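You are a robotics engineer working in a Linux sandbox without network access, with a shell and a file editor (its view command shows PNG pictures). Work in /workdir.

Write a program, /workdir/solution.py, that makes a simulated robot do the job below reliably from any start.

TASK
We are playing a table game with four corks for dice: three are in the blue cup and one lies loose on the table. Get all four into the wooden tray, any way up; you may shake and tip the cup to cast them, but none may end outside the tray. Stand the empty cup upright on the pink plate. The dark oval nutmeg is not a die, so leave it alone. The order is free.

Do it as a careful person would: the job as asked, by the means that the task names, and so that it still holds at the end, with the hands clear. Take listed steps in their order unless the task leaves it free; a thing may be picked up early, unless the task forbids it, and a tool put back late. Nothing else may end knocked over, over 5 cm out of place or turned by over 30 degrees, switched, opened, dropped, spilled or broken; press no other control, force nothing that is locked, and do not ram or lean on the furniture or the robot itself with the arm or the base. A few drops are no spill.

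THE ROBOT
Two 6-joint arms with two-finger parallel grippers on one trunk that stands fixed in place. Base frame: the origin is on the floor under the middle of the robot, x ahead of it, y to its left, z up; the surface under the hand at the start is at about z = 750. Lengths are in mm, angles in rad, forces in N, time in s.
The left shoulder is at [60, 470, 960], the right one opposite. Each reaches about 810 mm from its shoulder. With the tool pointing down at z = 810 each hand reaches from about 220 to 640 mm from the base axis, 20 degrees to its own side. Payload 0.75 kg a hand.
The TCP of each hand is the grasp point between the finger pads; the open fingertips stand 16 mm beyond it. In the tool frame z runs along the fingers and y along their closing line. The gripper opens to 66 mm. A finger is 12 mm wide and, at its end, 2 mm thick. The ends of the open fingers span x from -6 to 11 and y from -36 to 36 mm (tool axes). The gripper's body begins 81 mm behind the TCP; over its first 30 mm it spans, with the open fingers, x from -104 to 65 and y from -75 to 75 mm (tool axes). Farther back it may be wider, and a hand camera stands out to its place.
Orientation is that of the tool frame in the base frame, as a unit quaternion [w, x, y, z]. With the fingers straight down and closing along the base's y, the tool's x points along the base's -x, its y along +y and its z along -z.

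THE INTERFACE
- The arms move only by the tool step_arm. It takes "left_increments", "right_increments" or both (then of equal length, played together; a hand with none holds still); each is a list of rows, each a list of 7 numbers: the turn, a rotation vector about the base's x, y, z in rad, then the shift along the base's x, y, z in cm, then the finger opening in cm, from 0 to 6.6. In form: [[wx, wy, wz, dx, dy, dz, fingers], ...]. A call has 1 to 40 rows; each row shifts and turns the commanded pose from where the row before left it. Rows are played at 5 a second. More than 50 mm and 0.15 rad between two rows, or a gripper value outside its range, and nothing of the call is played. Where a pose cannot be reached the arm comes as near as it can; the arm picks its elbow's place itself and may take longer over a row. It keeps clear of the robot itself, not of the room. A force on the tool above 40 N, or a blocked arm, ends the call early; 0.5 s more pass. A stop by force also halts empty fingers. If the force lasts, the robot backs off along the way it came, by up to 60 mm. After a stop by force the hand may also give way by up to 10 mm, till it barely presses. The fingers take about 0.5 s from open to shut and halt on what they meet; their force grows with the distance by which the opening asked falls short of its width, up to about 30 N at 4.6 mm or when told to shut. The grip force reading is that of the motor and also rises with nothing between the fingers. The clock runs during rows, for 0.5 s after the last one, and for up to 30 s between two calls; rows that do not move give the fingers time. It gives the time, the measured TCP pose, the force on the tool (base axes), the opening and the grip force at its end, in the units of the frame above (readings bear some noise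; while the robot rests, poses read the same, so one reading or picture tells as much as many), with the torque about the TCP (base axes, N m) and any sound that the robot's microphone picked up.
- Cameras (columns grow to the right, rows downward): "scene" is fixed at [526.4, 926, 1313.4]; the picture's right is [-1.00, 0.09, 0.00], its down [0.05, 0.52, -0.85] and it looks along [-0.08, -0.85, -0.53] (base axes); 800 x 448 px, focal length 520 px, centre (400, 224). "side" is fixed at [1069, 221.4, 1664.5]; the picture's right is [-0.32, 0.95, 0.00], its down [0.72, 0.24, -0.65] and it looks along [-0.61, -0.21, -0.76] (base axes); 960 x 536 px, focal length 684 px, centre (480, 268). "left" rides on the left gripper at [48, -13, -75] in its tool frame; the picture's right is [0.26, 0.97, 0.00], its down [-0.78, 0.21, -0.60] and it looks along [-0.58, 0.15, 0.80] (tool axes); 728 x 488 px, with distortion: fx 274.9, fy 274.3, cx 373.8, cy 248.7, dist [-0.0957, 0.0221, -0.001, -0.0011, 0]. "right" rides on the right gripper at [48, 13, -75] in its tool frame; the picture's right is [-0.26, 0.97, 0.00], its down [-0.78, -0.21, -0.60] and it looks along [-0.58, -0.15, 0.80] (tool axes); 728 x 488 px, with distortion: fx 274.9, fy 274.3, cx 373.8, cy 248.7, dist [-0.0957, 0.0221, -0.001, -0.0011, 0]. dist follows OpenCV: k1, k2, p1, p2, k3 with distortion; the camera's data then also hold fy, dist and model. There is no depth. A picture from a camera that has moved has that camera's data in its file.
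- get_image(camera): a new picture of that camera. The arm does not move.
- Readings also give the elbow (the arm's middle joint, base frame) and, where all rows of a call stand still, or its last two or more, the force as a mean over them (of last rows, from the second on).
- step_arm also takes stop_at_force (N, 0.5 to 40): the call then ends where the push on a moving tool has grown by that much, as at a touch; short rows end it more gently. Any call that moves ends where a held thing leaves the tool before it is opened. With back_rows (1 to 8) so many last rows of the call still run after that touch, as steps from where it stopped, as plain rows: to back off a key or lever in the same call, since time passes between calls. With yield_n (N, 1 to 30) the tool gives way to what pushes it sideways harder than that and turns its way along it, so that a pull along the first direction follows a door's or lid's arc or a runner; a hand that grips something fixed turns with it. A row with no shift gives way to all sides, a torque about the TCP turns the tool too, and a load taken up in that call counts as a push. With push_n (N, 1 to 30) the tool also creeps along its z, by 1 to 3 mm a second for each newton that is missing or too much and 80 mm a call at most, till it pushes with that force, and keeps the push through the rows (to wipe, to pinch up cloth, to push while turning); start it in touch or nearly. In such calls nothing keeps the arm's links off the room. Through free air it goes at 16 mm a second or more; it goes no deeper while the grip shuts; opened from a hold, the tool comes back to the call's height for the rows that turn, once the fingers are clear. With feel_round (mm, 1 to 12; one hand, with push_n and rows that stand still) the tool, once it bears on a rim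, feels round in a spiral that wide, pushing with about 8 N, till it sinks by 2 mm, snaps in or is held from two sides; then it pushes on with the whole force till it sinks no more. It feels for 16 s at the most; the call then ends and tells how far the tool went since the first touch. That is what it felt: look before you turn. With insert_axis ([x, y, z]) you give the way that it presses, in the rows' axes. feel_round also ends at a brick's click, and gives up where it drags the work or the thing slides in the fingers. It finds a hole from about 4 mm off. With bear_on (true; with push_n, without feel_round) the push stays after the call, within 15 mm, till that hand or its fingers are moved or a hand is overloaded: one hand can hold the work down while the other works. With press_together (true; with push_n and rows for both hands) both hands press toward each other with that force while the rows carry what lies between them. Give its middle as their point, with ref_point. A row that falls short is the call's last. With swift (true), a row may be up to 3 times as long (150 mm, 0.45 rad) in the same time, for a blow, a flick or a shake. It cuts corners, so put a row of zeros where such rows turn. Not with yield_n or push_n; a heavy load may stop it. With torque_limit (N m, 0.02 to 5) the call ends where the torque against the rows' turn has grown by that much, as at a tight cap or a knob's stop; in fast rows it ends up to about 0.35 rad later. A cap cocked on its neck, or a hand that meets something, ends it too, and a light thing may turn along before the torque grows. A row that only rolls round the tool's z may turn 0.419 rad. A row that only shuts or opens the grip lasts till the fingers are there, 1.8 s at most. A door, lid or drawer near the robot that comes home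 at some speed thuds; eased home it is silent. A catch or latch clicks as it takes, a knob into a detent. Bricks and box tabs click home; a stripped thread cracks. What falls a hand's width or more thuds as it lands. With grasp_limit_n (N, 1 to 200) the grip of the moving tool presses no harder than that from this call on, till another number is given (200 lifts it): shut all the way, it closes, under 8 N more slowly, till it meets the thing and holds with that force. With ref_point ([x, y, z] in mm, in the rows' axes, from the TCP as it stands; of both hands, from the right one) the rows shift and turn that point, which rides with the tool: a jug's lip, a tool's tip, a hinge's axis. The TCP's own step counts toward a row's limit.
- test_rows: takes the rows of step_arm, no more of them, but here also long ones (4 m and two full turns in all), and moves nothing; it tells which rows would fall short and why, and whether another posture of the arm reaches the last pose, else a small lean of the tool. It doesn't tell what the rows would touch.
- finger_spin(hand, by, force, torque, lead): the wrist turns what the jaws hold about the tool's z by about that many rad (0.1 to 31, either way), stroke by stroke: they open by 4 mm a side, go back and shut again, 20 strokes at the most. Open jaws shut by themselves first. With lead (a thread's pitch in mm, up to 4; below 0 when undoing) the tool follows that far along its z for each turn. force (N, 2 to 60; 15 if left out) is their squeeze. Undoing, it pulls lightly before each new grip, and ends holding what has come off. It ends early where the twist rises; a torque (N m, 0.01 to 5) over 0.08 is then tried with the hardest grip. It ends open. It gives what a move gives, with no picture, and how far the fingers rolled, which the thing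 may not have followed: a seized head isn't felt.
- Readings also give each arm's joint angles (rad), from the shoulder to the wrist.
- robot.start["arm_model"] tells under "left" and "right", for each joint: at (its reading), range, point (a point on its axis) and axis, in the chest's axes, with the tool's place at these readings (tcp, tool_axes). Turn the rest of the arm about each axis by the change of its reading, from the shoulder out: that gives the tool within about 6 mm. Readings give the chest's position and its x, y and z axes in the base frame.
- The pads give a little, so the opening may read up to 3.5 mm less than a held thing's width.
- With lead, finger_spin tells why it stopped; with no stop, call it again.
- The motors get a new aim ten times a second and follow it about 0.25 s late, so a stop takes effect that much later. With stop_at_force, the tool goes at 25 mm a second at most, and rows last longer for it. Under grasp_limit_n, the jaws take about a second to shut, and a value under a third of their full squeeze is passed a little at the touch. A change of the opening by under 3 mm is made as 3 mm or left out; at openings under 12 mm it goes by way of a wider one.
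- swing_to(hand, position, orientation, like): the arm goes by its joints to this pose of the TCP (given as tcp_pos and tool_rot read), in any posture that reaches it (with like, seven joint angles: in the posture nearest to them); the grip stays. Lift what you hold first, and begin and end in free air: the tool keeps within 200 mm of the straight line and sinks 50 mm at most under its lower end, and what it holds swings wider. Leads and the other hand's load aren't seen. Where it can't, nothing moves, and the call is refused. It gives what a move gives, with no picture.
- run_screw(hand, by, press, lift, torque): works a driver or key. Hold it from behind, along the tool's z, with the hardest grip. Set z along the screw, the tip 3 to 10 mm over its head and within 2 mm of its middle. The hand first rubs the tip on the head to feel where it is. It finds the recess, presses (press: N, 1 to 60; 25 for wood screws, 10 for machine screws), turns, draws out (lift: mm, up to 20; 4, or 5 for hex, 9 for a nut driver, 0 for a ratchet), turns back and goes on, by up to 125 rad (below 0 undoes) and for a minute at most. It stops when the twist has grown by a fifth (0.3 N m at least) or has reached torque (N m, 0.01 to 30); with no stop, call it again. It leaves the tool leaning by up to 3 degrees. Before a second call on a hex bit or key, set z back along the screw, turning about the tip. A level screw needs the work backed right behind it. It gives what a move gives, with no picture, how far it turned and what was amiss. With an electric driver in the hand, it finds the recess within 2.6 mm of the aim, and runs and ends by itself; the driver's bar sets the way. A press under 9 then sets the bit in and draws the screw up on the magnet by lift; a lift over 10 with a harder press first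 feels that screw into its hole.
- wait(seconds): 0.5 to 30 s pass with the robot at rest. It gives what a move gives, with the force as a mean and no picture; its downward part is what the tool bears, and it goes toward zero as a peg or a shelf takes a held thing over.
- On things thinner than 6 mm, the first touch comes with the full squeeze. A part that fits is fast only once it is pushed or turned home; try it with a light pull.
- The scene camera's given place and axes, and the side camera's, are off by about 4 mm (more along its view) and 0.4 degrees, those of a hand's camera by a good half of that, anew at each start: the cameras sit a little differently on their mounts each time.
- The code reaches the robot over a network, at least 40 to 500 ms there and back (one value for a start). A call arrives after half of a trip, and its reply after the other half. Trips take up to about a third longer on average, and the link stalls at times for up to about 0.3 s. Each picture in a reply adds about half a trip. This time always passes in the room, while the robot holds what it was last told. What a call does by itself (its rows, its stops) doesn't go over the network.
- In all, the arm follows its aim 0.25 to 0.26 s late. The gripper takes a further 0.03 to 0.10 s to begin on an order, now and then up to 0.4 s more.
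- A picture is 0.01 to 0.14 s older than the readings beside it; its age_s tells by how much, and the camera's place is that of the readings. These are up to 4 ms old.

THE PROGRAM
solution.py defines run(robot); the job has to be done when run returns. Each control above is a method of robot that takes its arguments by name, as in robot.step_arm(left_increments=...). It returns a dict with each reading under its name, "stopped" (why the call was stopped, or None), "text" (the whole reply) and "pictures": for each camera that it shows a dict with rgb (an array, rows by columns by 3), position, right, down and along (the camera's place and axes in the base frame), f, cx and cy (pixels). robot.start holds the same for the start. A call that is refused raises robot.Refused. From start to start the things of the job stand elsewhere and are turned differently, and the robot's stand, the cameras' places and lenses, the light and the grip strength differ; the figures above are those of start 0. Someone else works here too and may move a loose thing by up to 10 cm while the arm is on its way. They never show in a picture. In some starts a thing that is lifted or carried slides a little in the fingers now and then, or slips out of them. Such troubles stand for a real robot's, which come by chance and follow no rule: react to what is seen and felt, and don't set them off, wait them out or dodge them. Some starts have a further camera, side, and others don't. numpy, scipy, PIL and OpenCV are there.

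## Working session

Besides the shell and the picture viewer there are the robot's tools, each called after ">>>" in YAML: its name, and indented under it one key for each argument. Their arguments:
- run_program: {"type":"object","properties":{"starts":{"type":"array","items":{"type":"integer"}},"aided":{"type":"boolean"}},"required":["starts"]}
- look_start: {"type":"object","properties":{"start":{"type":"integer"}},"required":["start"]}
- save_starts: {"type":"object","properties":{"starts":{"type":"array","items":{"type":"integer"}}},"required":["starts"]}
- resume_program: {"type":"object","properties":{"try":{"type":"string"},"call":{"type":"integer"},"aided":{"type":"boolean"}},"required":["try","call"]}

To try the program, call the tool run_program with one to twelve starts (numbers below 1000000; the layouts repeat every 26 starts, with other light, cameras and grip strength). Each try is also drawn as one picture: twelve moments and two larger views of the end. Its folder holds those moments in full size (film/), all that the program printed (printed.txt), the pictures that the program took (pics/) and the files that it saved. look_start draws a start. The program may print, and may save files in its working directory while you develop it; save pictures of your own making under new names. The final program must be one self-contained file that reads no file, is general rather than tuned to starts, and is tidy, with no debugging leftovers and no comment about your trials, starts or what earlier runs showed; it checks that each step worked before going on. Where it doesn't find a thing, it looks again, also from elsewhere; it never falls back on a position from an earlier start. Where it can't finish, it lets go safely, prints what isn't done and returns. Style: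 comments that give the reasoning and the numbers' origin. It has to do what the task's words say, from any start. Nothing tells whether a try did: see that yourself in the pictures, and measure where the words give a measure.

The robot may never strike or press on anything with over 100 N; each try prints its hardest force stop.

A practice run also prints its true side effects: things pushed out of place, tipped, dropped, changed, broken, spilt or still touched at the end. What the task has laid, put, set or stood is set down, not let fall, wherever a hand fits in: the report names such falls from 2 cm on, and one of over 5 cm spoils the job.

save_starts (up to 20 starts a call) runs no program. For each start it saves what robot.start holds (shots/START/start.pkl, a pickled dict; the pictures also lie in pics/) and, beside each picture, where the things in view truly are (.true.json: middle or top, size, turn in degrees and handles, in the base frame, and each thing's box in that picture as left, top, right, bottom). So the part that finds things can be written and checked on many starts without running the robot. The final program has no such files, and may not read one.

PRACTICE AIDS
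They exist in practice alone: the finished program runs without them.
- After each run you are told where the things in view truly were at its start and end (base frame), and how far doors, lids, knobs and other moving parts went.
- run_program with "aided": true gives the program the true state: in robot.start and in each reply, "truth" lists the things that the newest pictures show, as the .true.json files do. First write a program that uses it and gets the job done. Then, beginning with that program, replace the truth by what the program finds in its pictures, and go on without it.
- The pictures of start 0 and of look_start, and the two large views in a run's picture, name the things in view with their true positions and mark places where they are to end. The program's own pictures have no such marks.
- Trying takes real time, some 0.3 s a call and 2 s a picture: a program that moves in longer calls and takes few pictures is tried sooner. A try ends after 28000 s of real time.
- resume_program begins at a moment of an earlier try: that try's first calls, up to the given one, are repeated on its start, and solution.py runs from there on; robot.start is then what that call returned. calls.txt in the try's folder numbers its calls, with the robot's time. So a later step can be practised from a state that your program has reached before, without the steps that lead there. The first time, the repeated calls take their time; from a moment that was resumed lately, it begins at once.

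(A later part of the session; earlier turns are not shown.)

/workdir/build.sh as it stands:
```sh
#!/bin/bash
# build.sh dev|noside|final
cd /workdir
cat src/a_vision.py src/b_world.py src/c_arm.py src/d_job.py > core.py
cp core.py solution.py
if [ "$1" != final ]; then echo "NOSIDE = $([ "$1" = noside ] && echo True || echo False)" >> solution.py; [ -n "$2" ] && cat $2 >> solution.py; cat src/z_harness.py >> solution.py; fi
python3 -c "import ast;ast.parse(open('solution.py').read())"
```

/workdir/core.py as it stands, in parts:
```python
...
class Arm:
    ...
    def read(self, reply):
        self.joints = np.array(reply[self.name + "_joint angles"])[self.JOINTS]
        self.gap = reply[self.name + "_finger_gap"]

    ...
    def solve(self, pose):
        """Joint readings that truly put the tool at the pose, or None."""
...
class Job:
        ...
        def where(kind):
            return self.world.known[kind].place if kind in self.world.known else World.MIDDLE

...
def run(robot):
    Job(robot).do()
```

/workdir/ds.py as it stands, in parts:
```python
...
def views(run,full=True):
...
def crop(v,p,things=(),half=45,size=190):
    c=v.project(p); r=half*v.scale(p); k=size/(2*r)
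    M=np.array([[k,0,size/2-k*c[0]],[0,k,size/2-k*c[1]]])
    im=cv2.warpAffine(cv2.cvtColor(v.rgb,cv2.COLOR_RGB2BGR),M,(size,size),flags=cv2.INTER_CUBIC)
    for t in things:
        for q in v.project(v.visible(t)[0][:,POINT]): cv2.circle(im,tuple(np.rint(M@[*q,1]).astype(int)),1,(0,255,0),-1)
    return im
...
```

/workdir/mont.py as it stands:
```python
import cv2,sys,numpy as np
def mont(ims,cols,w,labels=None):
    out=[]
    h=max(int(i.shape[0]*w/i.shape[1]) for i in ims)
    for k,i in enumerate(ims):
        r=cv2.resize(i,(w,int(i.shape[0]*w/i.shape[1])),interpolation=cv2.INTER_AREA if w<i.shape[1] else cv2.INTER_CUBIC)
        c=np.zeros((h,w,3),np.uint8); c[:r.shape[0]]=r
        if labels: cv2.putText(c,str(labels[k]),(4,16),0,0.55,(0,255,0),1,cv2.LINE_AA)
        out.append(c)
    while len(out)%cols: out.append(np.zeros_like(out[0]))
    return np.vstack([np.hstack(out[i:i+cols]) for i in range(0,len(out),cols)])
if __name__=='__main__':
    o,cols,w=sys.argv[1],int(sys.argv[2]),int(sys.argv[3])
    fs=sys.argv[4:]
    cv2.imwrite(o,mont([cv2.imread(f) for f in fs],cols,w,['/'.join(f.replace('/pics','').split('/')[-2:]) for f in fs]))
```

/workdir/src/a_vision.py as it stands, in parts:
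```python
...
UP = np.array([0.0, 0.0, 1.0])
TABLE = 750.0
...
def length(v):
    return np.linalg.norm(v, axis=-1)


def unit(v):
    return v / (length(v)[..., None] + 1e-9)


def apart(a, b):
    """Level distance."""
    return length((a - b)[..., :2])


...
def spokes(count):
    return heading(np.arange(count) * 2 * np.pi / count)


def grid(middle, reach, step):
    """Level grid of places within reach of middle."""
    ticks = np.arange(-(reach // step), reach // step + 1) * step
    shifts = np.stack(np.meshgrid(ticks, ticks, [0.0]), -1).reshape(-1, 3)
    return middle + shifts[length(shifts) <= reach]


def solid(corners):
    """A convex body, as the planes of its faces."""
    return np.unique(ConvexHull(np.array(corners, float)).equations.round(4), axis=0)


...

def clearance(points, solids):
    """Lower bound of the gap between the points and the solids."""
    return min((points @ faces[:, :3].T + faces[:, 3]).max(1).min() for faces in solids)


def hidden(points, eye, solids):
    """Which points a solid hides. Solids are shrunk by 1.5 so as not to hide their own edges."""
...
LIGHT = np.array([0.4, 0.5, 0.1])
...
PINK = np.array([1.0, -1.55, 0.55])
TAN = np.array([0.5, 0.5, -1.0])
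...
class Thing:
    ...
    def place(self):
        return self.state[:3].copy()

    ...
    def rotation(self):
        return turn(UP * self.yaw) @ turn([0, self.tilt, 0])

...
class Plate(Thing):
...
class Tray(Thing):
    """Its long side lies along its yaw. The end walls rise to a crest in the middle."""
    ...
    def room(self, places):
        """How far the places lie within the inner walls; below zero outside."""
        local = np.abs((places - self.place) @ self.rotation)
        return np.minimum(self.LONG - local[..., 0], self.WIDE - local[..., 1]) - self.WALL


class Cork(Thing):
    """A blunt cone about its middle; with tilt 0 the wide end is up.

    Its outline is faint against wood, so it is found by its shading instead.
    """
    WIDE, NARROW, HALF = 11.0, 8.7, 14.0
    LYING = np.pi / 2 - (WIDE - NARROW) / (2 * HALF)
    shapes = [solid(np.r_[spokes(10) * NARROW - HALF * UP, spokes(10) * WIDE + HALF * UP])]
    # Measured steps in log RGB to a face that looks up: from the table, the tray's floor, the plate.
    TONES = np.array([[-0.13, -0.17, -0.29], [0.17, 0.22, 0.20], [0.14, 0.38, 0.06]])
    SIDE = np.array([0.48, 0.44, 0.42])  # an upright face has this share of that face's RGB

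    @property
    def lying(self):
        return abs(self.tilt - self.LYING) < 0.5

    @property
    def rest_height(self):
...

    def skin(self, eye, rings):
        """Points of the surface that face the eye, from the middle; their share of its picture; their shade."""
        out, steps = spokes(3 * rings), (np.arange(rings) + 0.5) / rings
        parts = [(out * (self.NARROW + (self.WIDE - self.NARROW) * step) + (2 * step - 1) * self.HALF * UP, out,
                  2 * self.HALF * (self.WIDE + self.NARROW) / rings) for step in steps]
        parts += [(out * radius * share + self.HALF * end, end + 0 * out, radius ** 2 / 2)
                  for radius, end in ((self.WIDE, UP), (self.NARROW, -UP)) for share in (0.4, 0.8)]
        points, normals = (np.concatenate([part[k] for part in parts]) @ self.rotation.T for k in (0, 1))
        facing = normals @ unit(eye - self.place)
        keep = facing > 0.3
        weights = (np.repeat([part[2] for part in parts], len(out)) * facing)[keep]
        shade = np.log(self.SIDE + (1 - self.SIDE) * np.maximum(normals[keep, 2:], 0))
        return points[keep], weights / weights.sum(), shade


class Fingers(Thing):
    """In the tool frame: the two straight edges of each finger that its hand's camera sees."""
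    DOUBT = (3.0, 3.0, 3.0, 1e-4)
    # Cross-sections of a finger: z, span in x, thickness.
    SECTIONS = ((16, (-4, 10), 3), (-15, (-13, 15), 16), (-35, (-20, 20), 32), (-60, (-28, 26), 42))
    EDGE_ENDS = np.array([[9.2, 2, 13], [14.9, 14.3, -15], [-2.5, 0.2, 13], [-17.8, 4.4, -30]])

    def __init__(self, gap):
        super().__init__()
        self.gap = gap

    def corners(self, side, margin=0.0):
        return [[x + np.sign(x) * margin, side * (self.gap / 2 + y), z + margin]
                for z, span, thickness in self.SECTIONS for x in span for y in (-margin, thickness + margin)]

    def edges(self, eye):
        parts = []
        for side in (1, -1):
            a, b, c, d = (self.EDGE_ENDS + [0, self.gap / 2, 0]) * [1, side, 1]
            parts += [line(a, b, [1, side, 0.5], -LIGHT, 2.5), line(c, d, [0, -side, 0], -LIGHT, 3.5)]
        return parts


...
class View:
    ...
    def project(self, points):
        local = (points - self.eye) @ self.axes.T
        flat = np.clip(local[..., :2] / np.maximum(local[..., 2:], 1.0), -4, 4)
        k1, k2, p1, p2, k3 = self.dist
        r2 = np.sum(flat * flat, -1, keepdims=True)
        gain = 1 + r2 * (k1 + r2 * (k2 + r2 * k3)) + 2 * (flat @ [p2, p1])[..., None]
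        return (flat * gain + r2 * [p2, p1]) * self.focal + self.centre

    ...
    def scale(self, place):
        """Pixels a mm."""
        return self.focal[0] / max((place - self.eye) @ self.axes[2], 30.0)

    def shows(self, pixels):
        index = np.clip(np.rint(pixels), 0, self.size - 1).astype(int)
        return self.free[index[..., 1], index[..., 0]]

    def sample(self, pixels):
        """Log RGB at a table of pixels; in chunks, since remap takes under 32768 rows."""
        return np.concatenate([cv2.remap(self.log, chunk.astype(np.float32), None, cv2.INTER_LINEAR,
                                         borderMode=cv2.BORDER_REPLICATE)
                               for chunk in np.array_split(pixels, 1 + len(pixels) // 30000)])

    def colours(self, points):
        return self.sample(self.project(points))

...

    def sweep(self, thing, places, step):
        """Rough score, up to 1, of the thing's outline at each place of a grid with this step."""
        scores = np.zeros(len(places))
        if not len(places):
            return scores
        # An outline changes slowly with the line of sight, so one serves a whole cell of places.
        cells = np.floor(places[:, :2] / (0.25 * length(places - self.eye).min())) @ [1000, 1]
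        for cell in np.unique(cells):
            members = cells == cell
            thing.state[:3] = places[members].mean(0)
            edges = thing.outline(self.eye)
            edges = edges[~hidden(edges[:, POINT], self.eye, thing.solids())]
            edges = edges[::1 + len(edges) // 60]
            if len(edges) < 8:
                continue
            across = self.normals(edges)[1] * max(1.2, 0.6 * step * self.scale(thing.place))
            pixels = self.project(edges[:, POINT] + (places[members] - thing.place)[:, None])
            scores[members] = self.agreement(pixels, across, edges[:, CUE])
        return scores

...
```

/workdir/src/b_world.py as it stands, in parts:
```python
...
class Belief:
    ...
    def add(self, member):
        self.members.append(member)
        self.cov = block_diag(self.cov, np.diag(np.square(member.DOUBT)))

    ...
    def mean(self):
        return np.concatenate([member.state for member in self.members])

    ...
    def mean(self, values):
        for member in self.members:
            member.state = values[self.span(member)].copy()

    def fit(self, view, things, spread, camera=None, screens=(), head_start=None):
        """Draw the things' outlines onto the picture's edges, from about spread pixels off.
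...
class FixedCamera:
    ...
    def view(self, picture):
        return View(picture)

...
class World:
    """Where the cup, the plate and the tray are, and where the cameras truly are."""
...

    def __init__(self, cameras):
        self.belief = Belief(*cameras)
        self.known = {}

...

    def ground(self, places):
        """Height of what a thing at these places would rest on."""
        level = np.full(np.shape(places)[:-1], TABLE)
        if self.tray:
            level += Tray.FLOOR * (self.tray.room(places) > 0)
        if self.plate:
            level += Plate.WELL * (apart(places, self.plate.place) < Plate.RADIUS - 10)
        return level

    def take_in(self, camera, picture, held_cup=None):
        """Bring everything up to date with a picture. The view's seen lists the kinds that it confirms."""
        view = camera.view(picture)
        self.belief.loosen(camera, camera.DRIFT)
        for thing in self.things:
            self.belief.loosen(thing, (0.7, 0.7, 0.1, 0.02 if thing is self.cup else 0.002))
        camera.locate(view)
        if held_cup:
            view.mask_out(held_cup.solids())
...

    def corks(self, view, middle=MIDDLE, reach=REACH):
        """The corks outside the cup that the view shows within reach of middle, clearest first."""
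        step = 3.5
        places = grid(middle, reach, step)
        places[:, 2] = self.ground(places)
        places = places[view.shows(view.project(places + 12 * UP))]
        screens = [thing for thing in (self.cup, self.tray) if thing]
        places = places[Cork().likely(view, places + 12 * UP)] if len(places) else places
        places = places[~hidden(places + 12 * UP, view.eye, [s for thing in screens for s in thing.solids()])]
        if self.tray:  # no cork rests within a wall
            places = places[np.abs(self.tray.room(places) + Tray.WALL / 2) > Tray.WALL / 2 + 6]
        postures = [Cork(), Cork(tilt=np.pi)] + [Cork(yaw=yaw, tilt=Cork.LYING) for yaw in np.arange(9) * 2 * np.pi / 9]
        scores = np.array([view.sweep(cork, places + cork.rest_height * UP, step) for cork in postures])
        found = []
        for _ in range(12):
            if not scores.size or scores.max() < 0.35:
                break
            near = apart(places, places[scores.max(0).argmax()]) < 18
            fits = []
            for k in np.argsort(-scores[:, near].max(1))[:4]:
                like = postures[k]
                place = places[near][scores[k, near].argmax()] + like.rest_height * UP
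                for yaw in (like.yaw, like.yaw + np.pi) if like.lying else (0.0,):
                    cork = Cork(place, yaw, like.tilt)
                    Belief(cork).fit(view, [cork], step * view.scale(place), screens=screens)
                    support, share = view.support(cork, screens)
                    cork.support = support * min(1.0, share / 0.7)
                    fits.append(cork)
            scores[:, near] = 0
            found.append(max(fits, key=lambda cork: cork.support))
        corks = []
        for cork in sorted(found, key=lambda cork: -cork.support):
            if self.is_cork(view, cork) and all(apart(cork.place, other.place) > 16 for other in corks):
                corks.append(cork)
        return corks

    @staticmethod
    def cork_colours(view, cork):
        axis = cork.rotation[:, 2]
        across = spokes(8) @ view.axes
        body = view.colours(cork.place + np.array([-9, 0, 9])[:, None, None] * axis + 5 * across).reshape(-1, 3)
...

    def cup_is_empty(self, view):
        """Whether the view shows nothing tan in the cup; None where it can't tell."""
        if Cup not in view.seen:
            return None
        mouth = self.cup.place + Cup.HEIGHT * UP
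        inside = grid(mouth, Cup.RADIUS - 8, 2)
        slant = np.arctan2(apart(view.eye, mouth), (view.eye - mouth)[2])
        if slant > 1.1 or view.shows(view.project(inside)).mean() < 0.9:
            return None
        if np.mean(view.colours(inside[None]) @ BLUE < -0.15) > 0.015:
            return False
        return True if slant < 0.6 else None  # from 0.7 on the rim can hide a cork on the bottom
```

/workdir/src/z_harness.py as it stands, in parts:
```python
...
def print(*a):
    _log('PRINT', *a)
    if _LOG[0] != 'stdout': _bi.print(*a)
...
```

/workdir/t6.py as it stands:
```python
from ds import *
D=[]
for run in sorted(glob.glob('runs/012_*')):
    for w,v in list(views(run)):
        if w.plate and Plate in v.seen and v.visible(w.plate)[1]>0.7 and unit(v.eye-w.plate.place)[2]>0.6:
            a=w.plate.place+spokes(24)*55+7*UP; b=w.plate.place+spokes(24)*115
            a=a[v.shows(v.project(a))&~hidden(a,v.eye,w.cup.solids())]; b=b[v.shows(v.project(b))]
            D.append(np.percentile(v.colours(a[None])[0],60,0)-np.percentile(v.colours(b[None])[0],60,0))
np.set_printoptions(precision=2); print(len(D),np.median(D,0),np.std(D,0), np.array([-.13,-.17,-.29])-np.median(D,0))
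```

```bash
cd /workdir && sed -i 's/if w.plate and Plate/if w.cup and w.plate and Plate/' t6.py && OMP_NUM_THREADS=1 python3 t6.py; python3 - <<'E'
p='src/b_world.py'; s=open(p).read()
a=s.index('    def ground(self'); b=s.index('    def take_in')
s=s[:a]+'''    def surface(self, places):
        """What a thing at these places would rest on: 0 the table, 1 the tray, 2 the plate."""
        index = np.zeros(np.shape(places)[:-1], int)
        if self.tray:
            index = np.where(self.tray.room(places) > -Tray.WALL, 1, index)
        if self.plate:
            index = np.where(apart(places, self.plate.place) < Plate.RADIUS, 2, index)
        return index

    def ground(self, places):
        return TABLE + np.array([0.0, Tray.FLOOR, Plate.WELL])[self.surface(places)]

'''+s[b:]
a=s.index('    def corks(self'); b=s.index('    def cup_is_empty')
s=s[:a]+'''    def corks(self, view, middle=MIDDLE, reach=REACH):
        """The corks outside the cup that the view shows within reach of middle, clearest first."""
        places = grid(middle, reach, 3.5)
        places[:, 2] = self.ground(places)
        # From too far or too flat a cork can't be told from a shadow.
        sight = view.eye - places
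        places = places[(length(sight) < 600) & (unit(sight)[:, 2] > 0.35) & view.shows(view.project(places + 12 * UP))]
        solids = [faces for thing in (self.cup, self.tray) if thing for faces in thing.solids()]
        places = places[~hidden(places + 12 * UP, view.eye, solids) & (gaps(places + 12 * UP, solids) > 5)]
        if not len(places):
            return []
        # Every cork has a dark face or a shadow beside it.
        darkest = (view.colours(places[:, None] + 10 * UP + 11 * spokes(10) @ view.axes) @ LIGHT).min(1)
        places = places[darkest < self.cork_tones(view, places) @ LIGHT - 0.35]
        postures = [Cork(), Cork(tilt=np.pi)] + [Cork(yaw=yaw, tilt=Cork.LYING) for yaw in np.arange(9) * 2 * np.pi / 9]
        scores = np.zeros((len(postures), len(places)))
        for cell in view.cells(places):
            tones = self.cork_tones(view, places[cell])
            scores[:, cell] = [self.cork_match(view, like, places[cell], tones, 4) for like in postures]
        found = []
        while scores.size and scores.max() > self.CORK - 0.15 and len(found) < 20:
            near = apart(places, places[scores.max(0).argmax()]) < 15
            found += [self.fit_cork(view, postures[k], places[near][scores[k, near].argmax()], solids)
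                      for k in np.argsort(-scores[:, near].max(1))[:2]]
            scores[:, near] = 0
        corks = []
        for score, cork in sorted(found, key=lambda fit: -fit[0]):
            cork.support = score
            if score > self.CORK and all(apart(cork.place, other.place) > 17 for other in corks):
                corks.append(cork)
        return corks

    def cork_tones(self, view, places):
        """The colour that a cork's top would have at these places, going by the lit ground around."""
        around = places[:, None] + 32 * spokes(12)
        return np.percentile(view.colours(around) + Cork.TONES[self.surface(around)], 65, axis=1)

    def cork_match(self, view, like, places, tones, rings, solids=()):
        """For each place on the ground, how well a cork in that posture explains the picture."""
        like.state[:3] = places.mean(0) + like.rest_height * UP
        points, weights, shade = like.skin(view.eye, rings)
        pixels = view.project(places[:, None] + like.rest_height * UP + points)
        weights = weights * view.shows(pixels) * ~hidden(like.place + points, view.eye, solids)
        steps = view.sample(pixels) - tones[:, None]
        ground = -Cork.TONES[self.surface(places)][:, None]
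        as_cork, as_ground = (np.exp(-0.5 * np.sum(((steps - wanted) @ self.TOLERANCE) ** 2, -1)) for wanted in (shade, ground))
        lit = np.exp(shade[:, 1]) * (1 + 0 * weights)
        gain = as_cork * (1 - 0.5 * as_ground)
        # light and dark faces must both be there
        up = np.clip((lit - 0.55) / 0.3, 0, 1)
        parts = [np.sum(weights * part * gain, 1) / (np.sum(weights * part, 1) + 0.02) for part in (up, 1 - up)]
        return np.sqrt(parts[0] * parts[1]) * np.minimum(weights.sum(1) / 0.7, 1)

    def fit_cork(self, view, like, place, solids):
        """The best match close to this posture and place, and its score."""
        places, tones, fits = grid(place, 4, 1.3), self.cork_tones(view, place[None]), []
        for yaw in like.yaw + np.add.outer([0, np.pi], [-0.15, 0, 0.15]).ravel() if like.lying else [0.0]:
            scores = self.cork_match(view, Cork(yaw=yaw, tilt=like.tilt), places, tones, 8, solids)
            fits.append((scores.max(), Cork(places[scores.argmax()] + like.rest_height * UP, yaw, like.tilt)))
        return max(fits, key=lambda fit: fit[0])

'''+s[b:]
s=s.replace('''    def __init__(self, cameras):
        self.belief''','''    CORK = 0.3
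    TOLERANCE = np.c_[LIGHT / 0.16, TAN / 0.07, np.array([1, -1, 0]) / 0.05]

    def __init__(self, cameras):
        self.belief''')
open(p,'w').write(s)
p='src/a_vision.py'; s=open(p).read()
s=s.replace('''def clearance(points, solids):
    """Lower bound of the gap between the points and the solids."""
    return min((points @ faces[:, :3].T + faces[:, 3]).max(1).min() for faces in solids)
''','''def gaps(points, solids):
    """Lower bound of the gap between each point and the solids."""
    return np.min([(points @ faces[:, :3].T + faces[:, 3]).max(1) for faces in solids], 0, initial=np.inf)


def clearance(points, solids):
    return gaps(points, solids).min()
''')
s=s.replace('''        if not len(places):
            return scores
        # An outline changes slowly with the line of sight, so one serves a whole cell of places.
        cells = np.floor(places[:, :2] / (0.25 * length(places - self.eye).min())) @ [1000, 1]
        for cell in np.unique(cells):
            members = cells == cell
''','''        for members in self.cells(places):
''')
s=s.replace('''    def sweep(self''','''    def cells(self, places):
        """Groups of places with nearly the same line of sight, from which a thing looks the same."""
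        cells = np.floor(places[:, :2] / (0.2 * length(places - self.eye).min(initial=np.inf))) @ [1000, 1]
        return [cells == cell for cell in np.unique(cells)]

    def sweep(self''')
open(p,'w').write(s)
E
./build.sh noside
cat > t7.py <<'E'
from ds import *
import time,multiprocessing as mp
def one(run):
    out=[]
    for w,v in views(run):
        t=time.time(); cs=w.corks(v,*v.args); t=time.time()-t
        tk=[x for x in v.truth if x[0]=='cork' and x[1][2]<780 and not(w.cup and apart(x[1],w.cup.place)<35)]
        sol=[s for x in w.things for s in x.solids()]
        for x in tk:
            m=[c for c in cs if apart(c.place,x[1])<9]
            e=v.eye-x[1]
            vis=v.shows(v.project(x[1]+16*spokes(8)@v.axes)).all() and length(e)<560 and unit(e)[2]>0.4 and not hidden(x[1][None]-6*UP,v.eye,sol)[0] and (not v.args or apart(x[1],v.args[0])<15)
            if vis: out.append(('T',int(w.surface(x[1])),20<x[2]<160,m[0].support if m else 0,run[5:]+':%d'%v.idx,crop(v,x[1],half=35,size=120),t, m and m[0].lying==(20<x[2]<160)))
        for c in cs:
            if all(apart(c.place,x[1])>=9 for x in tk):
                nr=min([apart(c.place,x[1]) for x in tk]+[99])<30
                out.append(('N' if nr else 'F',int(w.surface(c.place)),c.lying,c.support,run[5:]+':%d'%v.idx,crop(v,c.place,half=35,size=120),t,0))
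    return out
if __name__=='__main__':
    World.CORK=0.3
    O=sum(mp.Pool(2).map(one,sorted(sum([glob.glob(g) for g in sys.argv[1:]],[]))),[])
    np.set_printoptions(precision=2)
    for k in sorted({o[:3] for o in O}):
        a=[o[3] for o in O if o[:3]==k]
        print(k[0],k[1],'lying' if k[2] else 'stand',len(a),np.percentile(a,[2,10,25,50,75]) if k[0]=='T' else np.sort(a)[::-1][[min(i,len(a)-1) for i in(0,1,2,5,10,20)]], 'posture ok %.2f'%np.mean([bool(o[7]) for o in O if o[:3]==k]) if k[0]=='T' else '')
    print('time',np.percentile([o[6] for o in O],[50,95]))
    F=sorted([o for o in O if o[0]!='T'],key=lambda o:-o[3])[:20]; T=sorted([o for o in O if o[0]=='T' and o[1]==0],key=lambda o:o[3])[:10]+sorted([o for o in O if o[0]=='T' and o[1]],key=lambda o:o[3])[:10]
    cv2.imwrite('v/m.jpg',mont([o[5] for o in F+T],10,120,['%s%d%s %d'%(o[0],o[1],'L' if o[2] else 'S',o[3]*100) for o in F+T]))
    pickle.dump([o[:5] for o in F+T],open('/tmp/ft.pkl','wb'))
E
OMP_NUM_THREADS=1 python3 t7.py 'runs/01[12]_*'
```

```text
66 [-0.44 -0.67 -0.47] [0.11 0.11 0.1 ] [0.31 0.5  0.18]
F 0 stand 13 [0.46 0.44 0.43 0.38 0.34 0.31] 
F 0 lying 286 [0.59 0.56 0.56 0.54 0.53 0.48] 
F 1 lying 159 [0.42 0.42 0.41 0.38 0.37 0.36] 
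N 0 stand 1 [0.33 0.33 0.33 0.33 0.33 0.33] 
N 0 lying 28 [0.76 0.76 0.74 0.73 0.68 0.48] 
N 1 stand 14 [0.43 0.39 0.39 0.34 0.32 0.3 ] 
N 1 lying 162 [0.59 0.58 0.57 0.55 0.53 0.51] 
T 0 stand 68 [0.   0.   0.   0.35 0.62] posture ok 0.40
T 0 lying 9 [0. 0. 0. 0. 0.] posture ok 0.11
T 1 stand 171 [0.   0.   0.   0.39 0.54] posture ok 0.49
T 1 lying 220 [0.   0.   0.4  0.45 0.5 ] posture ok 0.86
time [0.48 0.59]
```

View /workdir/v/m.jpg

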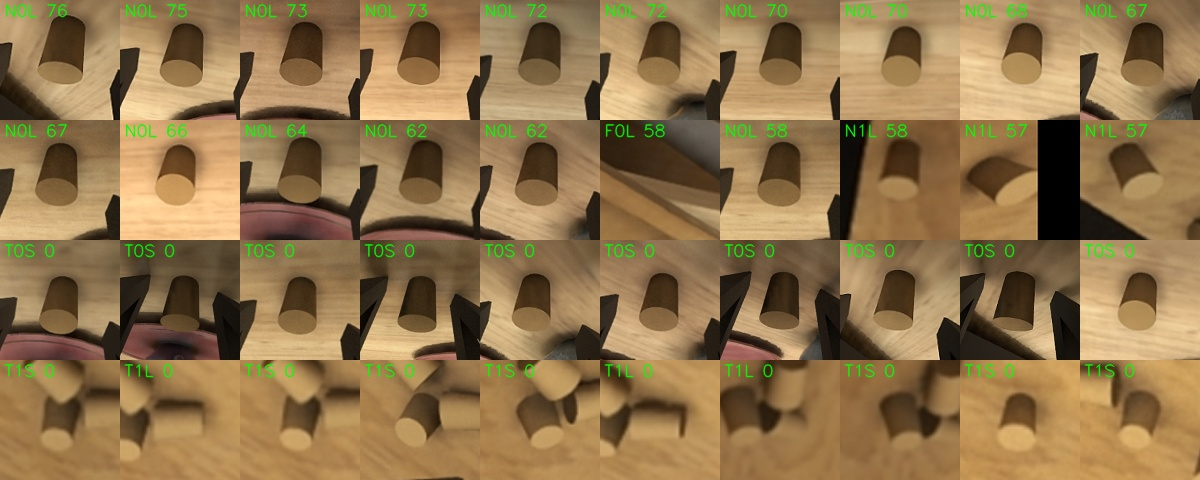

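```bash
cd /workdir && cat > t8.py <<'E'
from ds import *
def skin(c,eye,rings=10):
    out, steps = spokes(3 * rings), (np.arange(rings) + 0.5) / rings
    parts = [(out * (c.NARROW + (c.WIDE - c.NARROW) * s) + (2 * s - 1) * c.HALF * UP, unit(out-0.08*UP),0) for s in steps]
    parts += [(out * r * sh + c.HALF * e, e + 0 * out,1) for r, e in ((c.WIDE, UP), (c.NARROW, -UP)) for sh in (0.3, 0.7)]
    P,N=(np.concatenate([p[k] for p in parts])@c.rotation.T for k in(0,1)); K=np.repeat([p[2] for p in parts],len(out))
    k=N@unit(eye-c.place)>0.5
    return P[k],N[k],K[k]
S={};G={}
for run in sorted(glob.glob('runs/01[12]_*')):
    for w,v in views(run):
        for n,p,tilt,yaw in v.truth:
            if n!='cork' or p[2]>775 or v.scale(p)<0.8 or unit(v.eye-p)[2]<0.5: continue
            if not v.shows(v.project(p+30*spokes(8)@v.axes)).all(): continue
            if any(o[0]=='cork' and 1<apart(o[1],p)<40 for o in v.truth): continue
            if hidden(p[None]-8*UP,v.eye,[s for t in w.things for s in t.solids()])[0]: continue
            ly=80<tilt<100
            if not ly and tilt not in(0,180): continue
            best=None; pl=grid(p,5,1)
            for y in np.arange(0,2*np.pi,0.1) if ly else [0]:
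                c=Cork(p,y,Cork.LYING if ly else np.radians(tilt)); P,N,K=skin(c,v.eye)
                L=v.colours(pl[:,None]+P)@LIGHT; u=np.maximum(N[:,2],0)
                r=unit(L-L.mean(1,keepdims=True))@unit(u-u.mean())
                if best is None or r.max()>best[0]: best=r.max(),L[r.argmax()],P,N,K,Cork(pl[r.argmax()],y,c.tilt)
            r,L,P,N,K,c=best; g=c.place-c.rest_height*UP
            tone=w.cork_tones(v,g[None])[0]@LIGHT; key=(int(w.surface(p)),'L' if ly else 'S%d'%tilt,'near' if v.scale(p)>1.8 else 'far')
            bins=np.digitize(N[:,2],[-0.1,0.1,0.3,0.5,0.7,0.9])
            S.setdefault(key,[]).append([r]+[np.median(L[(bins==b)&(K==0)])-tone if ((bins==b)&(K==0)).any() else np.nan for b in range(7)]+[np.median(L[K==1])-tone if K.any() else np.nan]+[np.median(L[(K==0)&m])-tone if not ly and ((K==0)&m).any() else np.nan for m in(P[:,2]<-7,P[:,2]>5)])
            q=grid(g,34,1.5); q=q[~hidden(q,v.eye,[f-[0,0,0,3.5] for f in c.solids()])]
            d=gaps(q+c.rest_height*UP,c.solids()); Lg=v.colours(q[None])[0]@LIGHT-tone+Cork.TONES[key[0]]@LIGHT
            G.setdefault(key,[]).append([np.mean(Lg[(d>a)&(d<a+3)]) if ((d>a)&(d<a+3)).any() else np.nan for a in range(0,18,3)])
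np.set_printoptions(precision=2)
import warnings; warnings.simplefilter('ignore')
for k in sorted(S):
    print(k,len(S[k]),'\n  med',np.nanmedian(S[k],0),'ground',np.nanmedian(G[k],0),'\n  std',np.nanstd(S[k],0))
E
OMP_NUM_THREADS=1 python3 t8.py
```

```text
(0, 'S0', 'far') 24 
  med [ 0.98   nan -0.66   nan   nan   nan   nan   nan  0.02 -0.82 -0.6 ] ground [-0.24 -0.14 -0.07 -0.04 -0.03 -0.02] 
  std [0.45  nan 0.04  nan  nan  nan  nan  nan 0.04 0.05 0.03]
(0, 'S180', 'far') 5 
  med [ 0.95   nan -0.66   nan   nan   nan   nan   nan -0.06 -0.66 -0.65] ground [  nan -0.17 -0.2  -0.22 -0.23 -0.21] 
  std [0.38  nan 0.08  nan  nan  nan  nan  nan 0.05 0.15 0.12]
(1, 'L', 'far') 39 
  med [ 0.98 -1.07 -0.89   nan -0.52 -0.3  -0.2  -0.12 -0.74   nan   nan] ground [-0.18 -0.1  -0.07 -0.04 -0.04 -0.03] 
  std [0.02 0.12 0.13  nan 0.14 0.07 0.05 0.04 0.14  nan  nan]
(1, 'S0', 'far') 74 
  med [ 0.     nan -0.87   nan   nan   nan   nan   nan -0.06 -0.86 -0.81] ground [-0.3  -0.2  -0.15 -0.1  -0.07 -0.05] 
  std [0.47  nan 0.04  nan  nan  nan  nan  nan 0.05 0.08 0.04]
```

```bash
cd /workdir && python3 - <<'E'
p='src/a_vision.py'; s=open(p).read()
s=s.replace("[0.14, 0.38, 0.06]","[0.31, 0.50, 0.18]").replace("keep = facing > 0.3","keep = facing > 0.2")
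s=s.replace('''        return points[keep], weights / weights.sum(), shade
''','''        return points[keep], weights / weights.sum(), shade

    def halo(self, eye, count):
        """Points that the eye sees 3 outside the outline, from the middle."""
        sight = unit(eye - self.place)
        across = unit(np.cross(sight, [1.0, 0.1, 0.0]))
        ways = spokes(count) @ [across, np.cross(sight, across), sight]
        extents = (self.CORNERS @ self.rotation.T @ ways.T).max(0) + 3
        return ways * (extents / np.maximum(ways @ ways.T, 1e-6)).min(1, keepdims=True)
''')
s=s.replace('''    shapes = [solid(np.r_[spokes(10) * NARROW - HALF * UP, spokes(10) * WIDE + HALF * UP])]''','''    CORNERS = np.r_[spokes(10) * NARROW - HALF * UP, spokes(10) * WIDE + HALF * UP]
    shapes = [solid(CORNERS)]''')
open(p,'w').write(s)
p='src/b_world.py'; s=open(p).read()
a=s.index('        steps = view.sample(pixels) - tones'); b=s.index('    def fit_cork')
s=s[:a]+'''        share = weights.sum(1)
        weights = weights / np.maximum(share, 1e-6)[:, None]
        misses = view.sample(pixels) - tones[:, None] - shade
        # The hand's shadow dims a cork as a whole, and light off the ground softens its shading.
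        slack = np.stack([np.ones_like(shade), shade], -1)
        basis = LIGHT @ slack
        normal = np.einsum("nm,mi,mj->nij", weights, basis, basis) + np.diag(self.STIFF)
        amounts = np.linalg.solve(normal, ((weights * (misses @ LIGHT)) @ basis)[..., None])[..., 0]
        misses -= np.einsum("mci,ni->nmc", slack, amounts)
        around = view.colours(places[:, None] + like.rest_height * UP + like.halo(view.eye, 3 * rings))
        around += (Cork.TONES[self.surface(places)] - tones - amounts[:, :1])[:, None]
        clear = np.exp(-0.5 * np.sum((around @ self.TOLERANCE) ** 2, -1)).mean(1)
        self.feat = np.c_[np.einsum("nm,nmc->nc", weights, (misses @ self.TOLERANCE) ** 2), amounts, clear, share]
        cost = self.feat[:, :3].sum(1) + amounts ** 2 @ self.STIFF * 100 + 4 * (1 - clear) + 10 * np.maximum(0.8 - share, 0)
        return 3 / (1 + cost)

'''+s[b:]
s=s.replace("    TOLERANCE = np.c_[LIGHT / 0.16, TAN / 0.07, np.array([1, -1, 0]) / 0.05]","    TOLERANCE = np.c_[LIGHT / 0.1, TAN / 0.06, np.array([1, -1, 0]) / 0.04]\n    STIFF = np.array([0.12, 0.06])")
s=s.replace("scores.max() > self.CORK - 0.15","scores.max() > 0.33")
s=s.replace("fits.append((scores.max(), Cork(places[scores.argmax()] + like.rest_height * UP, yaw, like.tilt)))","fits.append((scores.max(), Cork(places[scores.argmax()] + like.rest_height * UP, yaw, like.tilt))); fits[-1][1].feat = self.feat[scores.argmax()]")
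open(p,'w').write(s)
s=open('t7.py').read()
s=s.replace("m and m[0].lying==(20<x[2]<160)))","m and m[0].lying==(20<x[2]<160),m[0].feat if m else None))").replace("size=120),t,0))","size=120),t,0,c.feat))")
s=s.replace("    print('time'","    for k in sorted({o[:3] for o in O}):\n        a=[o[8] for o in sorted(O,key=lambda o:-o[3]) if o[:3]==k and o[8] is not None]; a=a if k[0]=='T' else a[:15]\n        if a: print(k[0],k[1],int(k[2]),np.median(a,0),np.std(a,0) if k[0]=='T' else '')\n    print('time'")
open('t7.py','w').write(s)
E
./build.sh noside; OMP_NUM_THREADS=1 python3 t7.py 'runs/01[12]_*'
```

```text
F 0 stand 28 [0.52 0.5  0.5  0.49 0.46 0.42] 
F 0 lying 5 [0.4  0.35 0.33 0.32 0.32 0.32] 
F 1 stand 104 [0.72 0.7  0.69 0.66 0.59 0.52] 
F 1 lying 1928 [0.72 0.71 0.71 0.68 0.66 0.64] 
N 0 lying 20 [0.58 0.57 0.56 0.52 0.47 0.32] 
N 1 stand 13 [0.58 0.51 0.5  0.5  0.47 0.43] 
N 1 lying 280 [0.69 0.68 0.67 0.65 0.63 0.59] 
T 0 stand 68 [0.   0.   0.   0.17 0.55] posture ok 0.49
T 0 lying 9 [0. 0. 0. 0. 0.] posture ok 0.00
T 1 stand 171 [0.   0.   0.   0.5  0.61] posture ok 0.51
T 1 lying 220 [0.   0.   0.55 0.61 0.69] posture ok 0.85
F 0 0 [ 0.47  0.67  0.29 -0.21  0.    0.22  1.  ] 
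F 0 1 [ 0.84  1.21  0.39  0.04 -0.    0.31  0.56] 
F 1 0 [ 0.09  0.07  0.69 -0.15  0.    0.34  1.  ] 
F 1 1 [ 0.95  0.13  0.56 -0.09 -0.23  0.66  1.  ] 
N 0 1 [ 1.21  0.55  0.38 -0.05 -0.05  0.35  1.  ] 
N 1 0 [ 1.27  0.18  0.4   0.03 -0.59  0.72  1.  ] 
N 1 1 [ 0.97  0.2   0.7  -0.08 -0.19  0.67  1.  ] 
T 0 0 [ 0.95  0.57  0.32  0.03 -0.15  0.39  1.  ] [0.37 0.27 0.23 0.07 0.06 0.14 0.  ]
T 1 0 [ 0.84  0.51  0.37 -0.05 -0.04  0.51  1.  ] [0.4  0.39 0.26 0.03 0.1  0.11 0.  ]
T 1 1 [ 0.54  0.53  0.35 -0.07 -0.02  0.48  1.  ] [0.42 0.29 0.25 0.03 0.08 0.11 0.01]
time [0.8  1.03]
```

View /workdir/v/m.jpg

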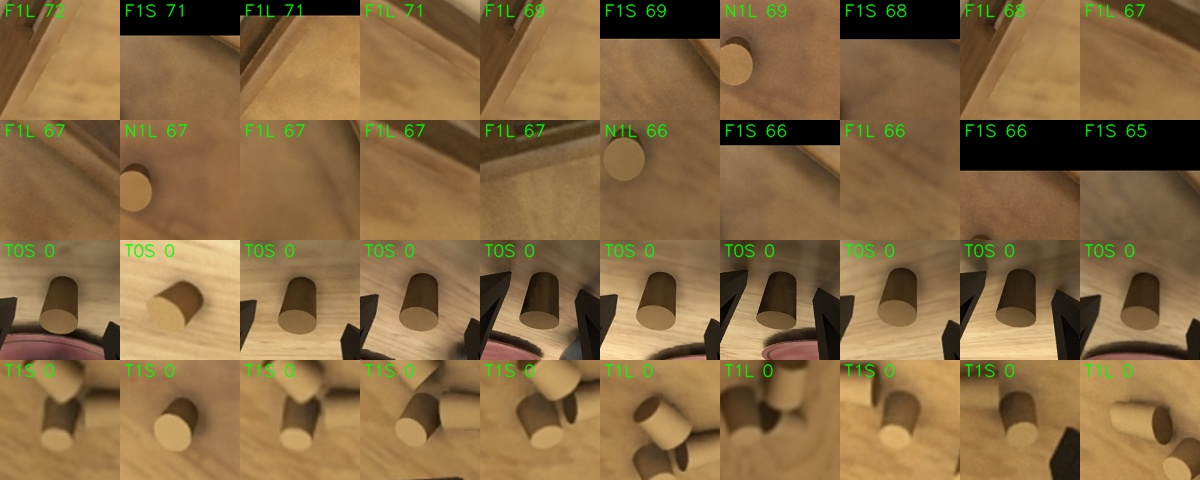

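```bash
cd /workdir && python3 - <<'E'
p='src/a_vision.py'; s=open(p).read()
a=s.index('    def skin(self'); b=s.index('class Fingers')
s=s[:a]+'''    def render(self, eye, surface, step, blur):
        """The cork and a margin of ground, on a grid across the line of sight.

        Gives the grid's points from the middle, their log RGB against lit ground, and their weights.
        """
        sight = unit(self.place - eye)
        across = unit(np.cross(sight, [1.0, 0.0, 0.0]))
        ticks = np.arange(-24.0, 25.0)
        points = np.stack(np.meshgrid(ticks, ticks), -1) @ [across, np.cross(sight, across)]
        rays, faces = self.place + points - eye, self.solids()[0]
        slope = rays @ faces[:, :3].T
        cut = -(faces @ [*eye, 1]) / np.where(slope == 0, 1e-9, slope)
        enters = np.where(slope < 0, cut, 0)
        hit = enters.max(-1) < np.where(slope >= 0, cut, np.inf).min(-1)
        shade = np.log(self.SIDE + (1 - self.SIDE) * np.maximum(faces[enters.argmax(-1), 2:3], -0.05))
        # Its shadow falls to an unknown side; on average it darkens the ground by 0.4 and fades within 10.
        ground = self.place + points + rays * ((-self.rest_height - points[..., 2]) / rays[..., 2])[..., None]
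        shadow = np.exp(-np.maximum(gaps(ground + self.rest_height * UP, [faces]), -5) / 7)
        colours = np.where(hit[..., None], self.TONES[surface] + shade, -0.4 * shadow[..., None])
        margin = cv2.distanceTransform(np.uint8(~hit), cv2.DIST_L2, 3) < 5
        weights = np.where(hit, 1.0, margin / (1 + 6 * shadow))[::step, ::step]
        keep = weights > 0
        colours = cv2.GaussianBlur(colours, (0, 0), blur)[::step, ::step]
        return points[::step, ::step][keep], colours[keep], weights[keep] / weights.sum()


'''+s[b:]
s=s.replace('''    CORNERS = np.r_[spokes(10) * NARROW - HALF * UP, spokes(10) * WIDE + HALF * UP]
    shapes = [solid(CORNERS)]''','''    shapes = [solid(np.r_[spokes(20) * NARROW - HALF * UP, spokes(20) * WIDE + HALF * UP])]''')
s=s.replace("+ faces[:, 3]).max(1) for faces in solids], 0, initial=np.inf)","+ faces[:, 3]).max(-1) for faces in solids], 0, initial=np.inf)")
open(p,'w').write(s)
p='src/b_world.py'; s=open(p).read()
a=s.index('        # Every cork has a dark'); b=s.index('    def cup_is_empty')
s=s[:a]+'''        # Every cork has a dark face or a shadow beside it.
        light = view.colours(places[:, None] + 10 * UP + np.r_[6 * spokes(6), 12 * spokes(10)] @ view.axes) @ LIGHT
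        places = places[np.ptp(light, axis=1) > 0.35]
        postures = [Cork(), Cork(tilt=np.pi)] + [Cork(yaw=yaw, tilt=Cork.LYING) for yaw in np.arange(9) * 2 * np.pi / 9]
        scores, surface = np.zeros((len(postures), len(places))), self.surface(places)
        for cell in view.cells(places):
            for group in (cell & (surface == index) for index in np.unique(surface[cell])):
                scores[:, group] = [self.cork_match(view, like, places[group], 4) for like in postures]
        found = []
        while scores.size and scores.max() > self.CORK - 0.1 and len(found) < 24:
            near = apart(places, places[scores.max(0).argmax()]) < 15
            found += [self.fit_cork(view, postures[k], places[near][scores[k, near].argmax()], solids)
                      for k in np.argsort(-scores[:, near].max(1))[:3]]
            scores[:, near] = 0
        corks = []
        for score, cork in sorted(found, key=lambda fit: -fit[0]):
            cork.support = score
            if score > self.CORK and all(apart(cork.place, other.place) > 17 for other in corks):
                corks.append(cork)
        return corks

    def cork_match(self, view, like, places, step, solids=()):
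        """For each place on the ground, the share of the picture's variance that a cork in that posture explains."""
        like.state[:3] = places.mean(0) + like.rest_height * UP
        blur = np.hypot(1.1 / view.scale(like.place), 0.35 * step)
        points, colours, weights = like.render(view.eye, self.surface(places[len(places) // 2]), step, blur)
        pixels = view.project(places[:, None] + like.rest_height * UP + points)
        weights = weights * view.shows(pixels) * ~hidden(like.place + points, view.eye, solids) + 1e-9
        share = weights.sum(1)
        seen, wanted = ((values - np.sum(weights[..., None] * values, 1, keepdims=True) / share[:, None, None]) @ self.CUES
                        for values in (view.sample(pixels), colours))
        total, both, own = (np.einsum("nm,nmc,nmc->n", weights, a, b) for a, b in ((seen, seen), (seen, wanted), (wanted, wanted)))
        gain = np.clip(both / own, 0.75, 1.3)  # the cameras differ that much in contrast
        self.feat = np.c_[both / own, share, np.sqrt(own)]
        return (2 * gain * both - gain ** 2 * own) / total * np.minimum(share / 0.85, 1)

    def fit_cork(self, view, like, place, solids):
        """The best match close to this posture and place, and its score."""
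        places, fits = grid(place, 3, 1.0), []
        for yaw in like.yaw + np.add.outer([0, np.pi], [-0.12, 0, 0.12]).ravel() if like.lying else [0.0]:
            scores = self.cork_match(view, Cork(yaw=yaw, tilt=like.tilt), places, 2, solids)
            fits.append((scores.max(), Cork(places[scores.argmax()] + like.rest_height * UP, yaw, like.tilt))); fits[-1][1].feat = self.feat[scores.argmax()]
        return max(fits, key=lambda fit: fit[0])

'''+s[b:]
s=s.replace("    TOLERANCE = np.c_[LIGHT / 0.1, TAN / 0.06, np.array([1, -1, 0]) / 0.04]\n    STIFF = np.array([0.12, 0.06])","    CUES = np.c_[LIGHT, 1.5 * TAN, 1.5 * PINK]")
open(p,'w').write(s)
E
sed -i 's/World.CORK=0.3/World.CORK=0.55/' t7.py; ./build.sh noside; OMP_NUM_THREADS=1 python3 t7.py 'runs/01[12]_*'
```

```text
F 0 stand 113 [0.77 0.76 0.76 0.75 0.75 0.73] 
F 0 lying 58 [0.84 0.84 0.84 0.83 0.82 0.74] 
F 1 stand 1 [0.57 0.57 0.57 0.57 0.57 0.57] 
N 0 stand 1 [0.58 0.58 0.58 0.58 0.58 0.58] 
N 0 lying 25 [0.77 0.74 0.74 0.72 0.67 0.65] 
N 1 stand 7 [0.74 0.71 0.64 0.6  0.55 0.55] 
N 1 lying 62 [0.88 0.87 0.86 0.84 0.82 0.78] 
T 0 stand 68 [0.   0.   0.83 0.91 0.95] posture ok 0.88
T 0 lying 9 [0. 0. 0. 0. 0.] posture ok 0.00
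T 1 stand 171 [0.   0.   0.73 0.85 0.94] posture ok 0.82
T 1 lying 220 [0.   0.65 0.77 0.84 0.9 ] posture ok 0.90
F 0 0 [0.77 1.   0.34] 
F 0 1 [0.98 1.   0.33] 
F 1 0 [1.1  0.85 0.26] 
N 0 0 [0.82 1.   0.47] 
N 0 1 [0.94 1.   0.36] 
N 1 0 [0.74 1.   0.32] 
N 1 1 [1.12 1.   0.28] 
T 0 0 [0.9  1.   0.42] [0.08 0.01 0.05]
T 1 0 [0.99 1.   0.33] [0.13 0.02 0.03]
T 1 1 [1.03 1.   0.25] [0.14 0.01 0.02]
time [1.77 2.41]
```

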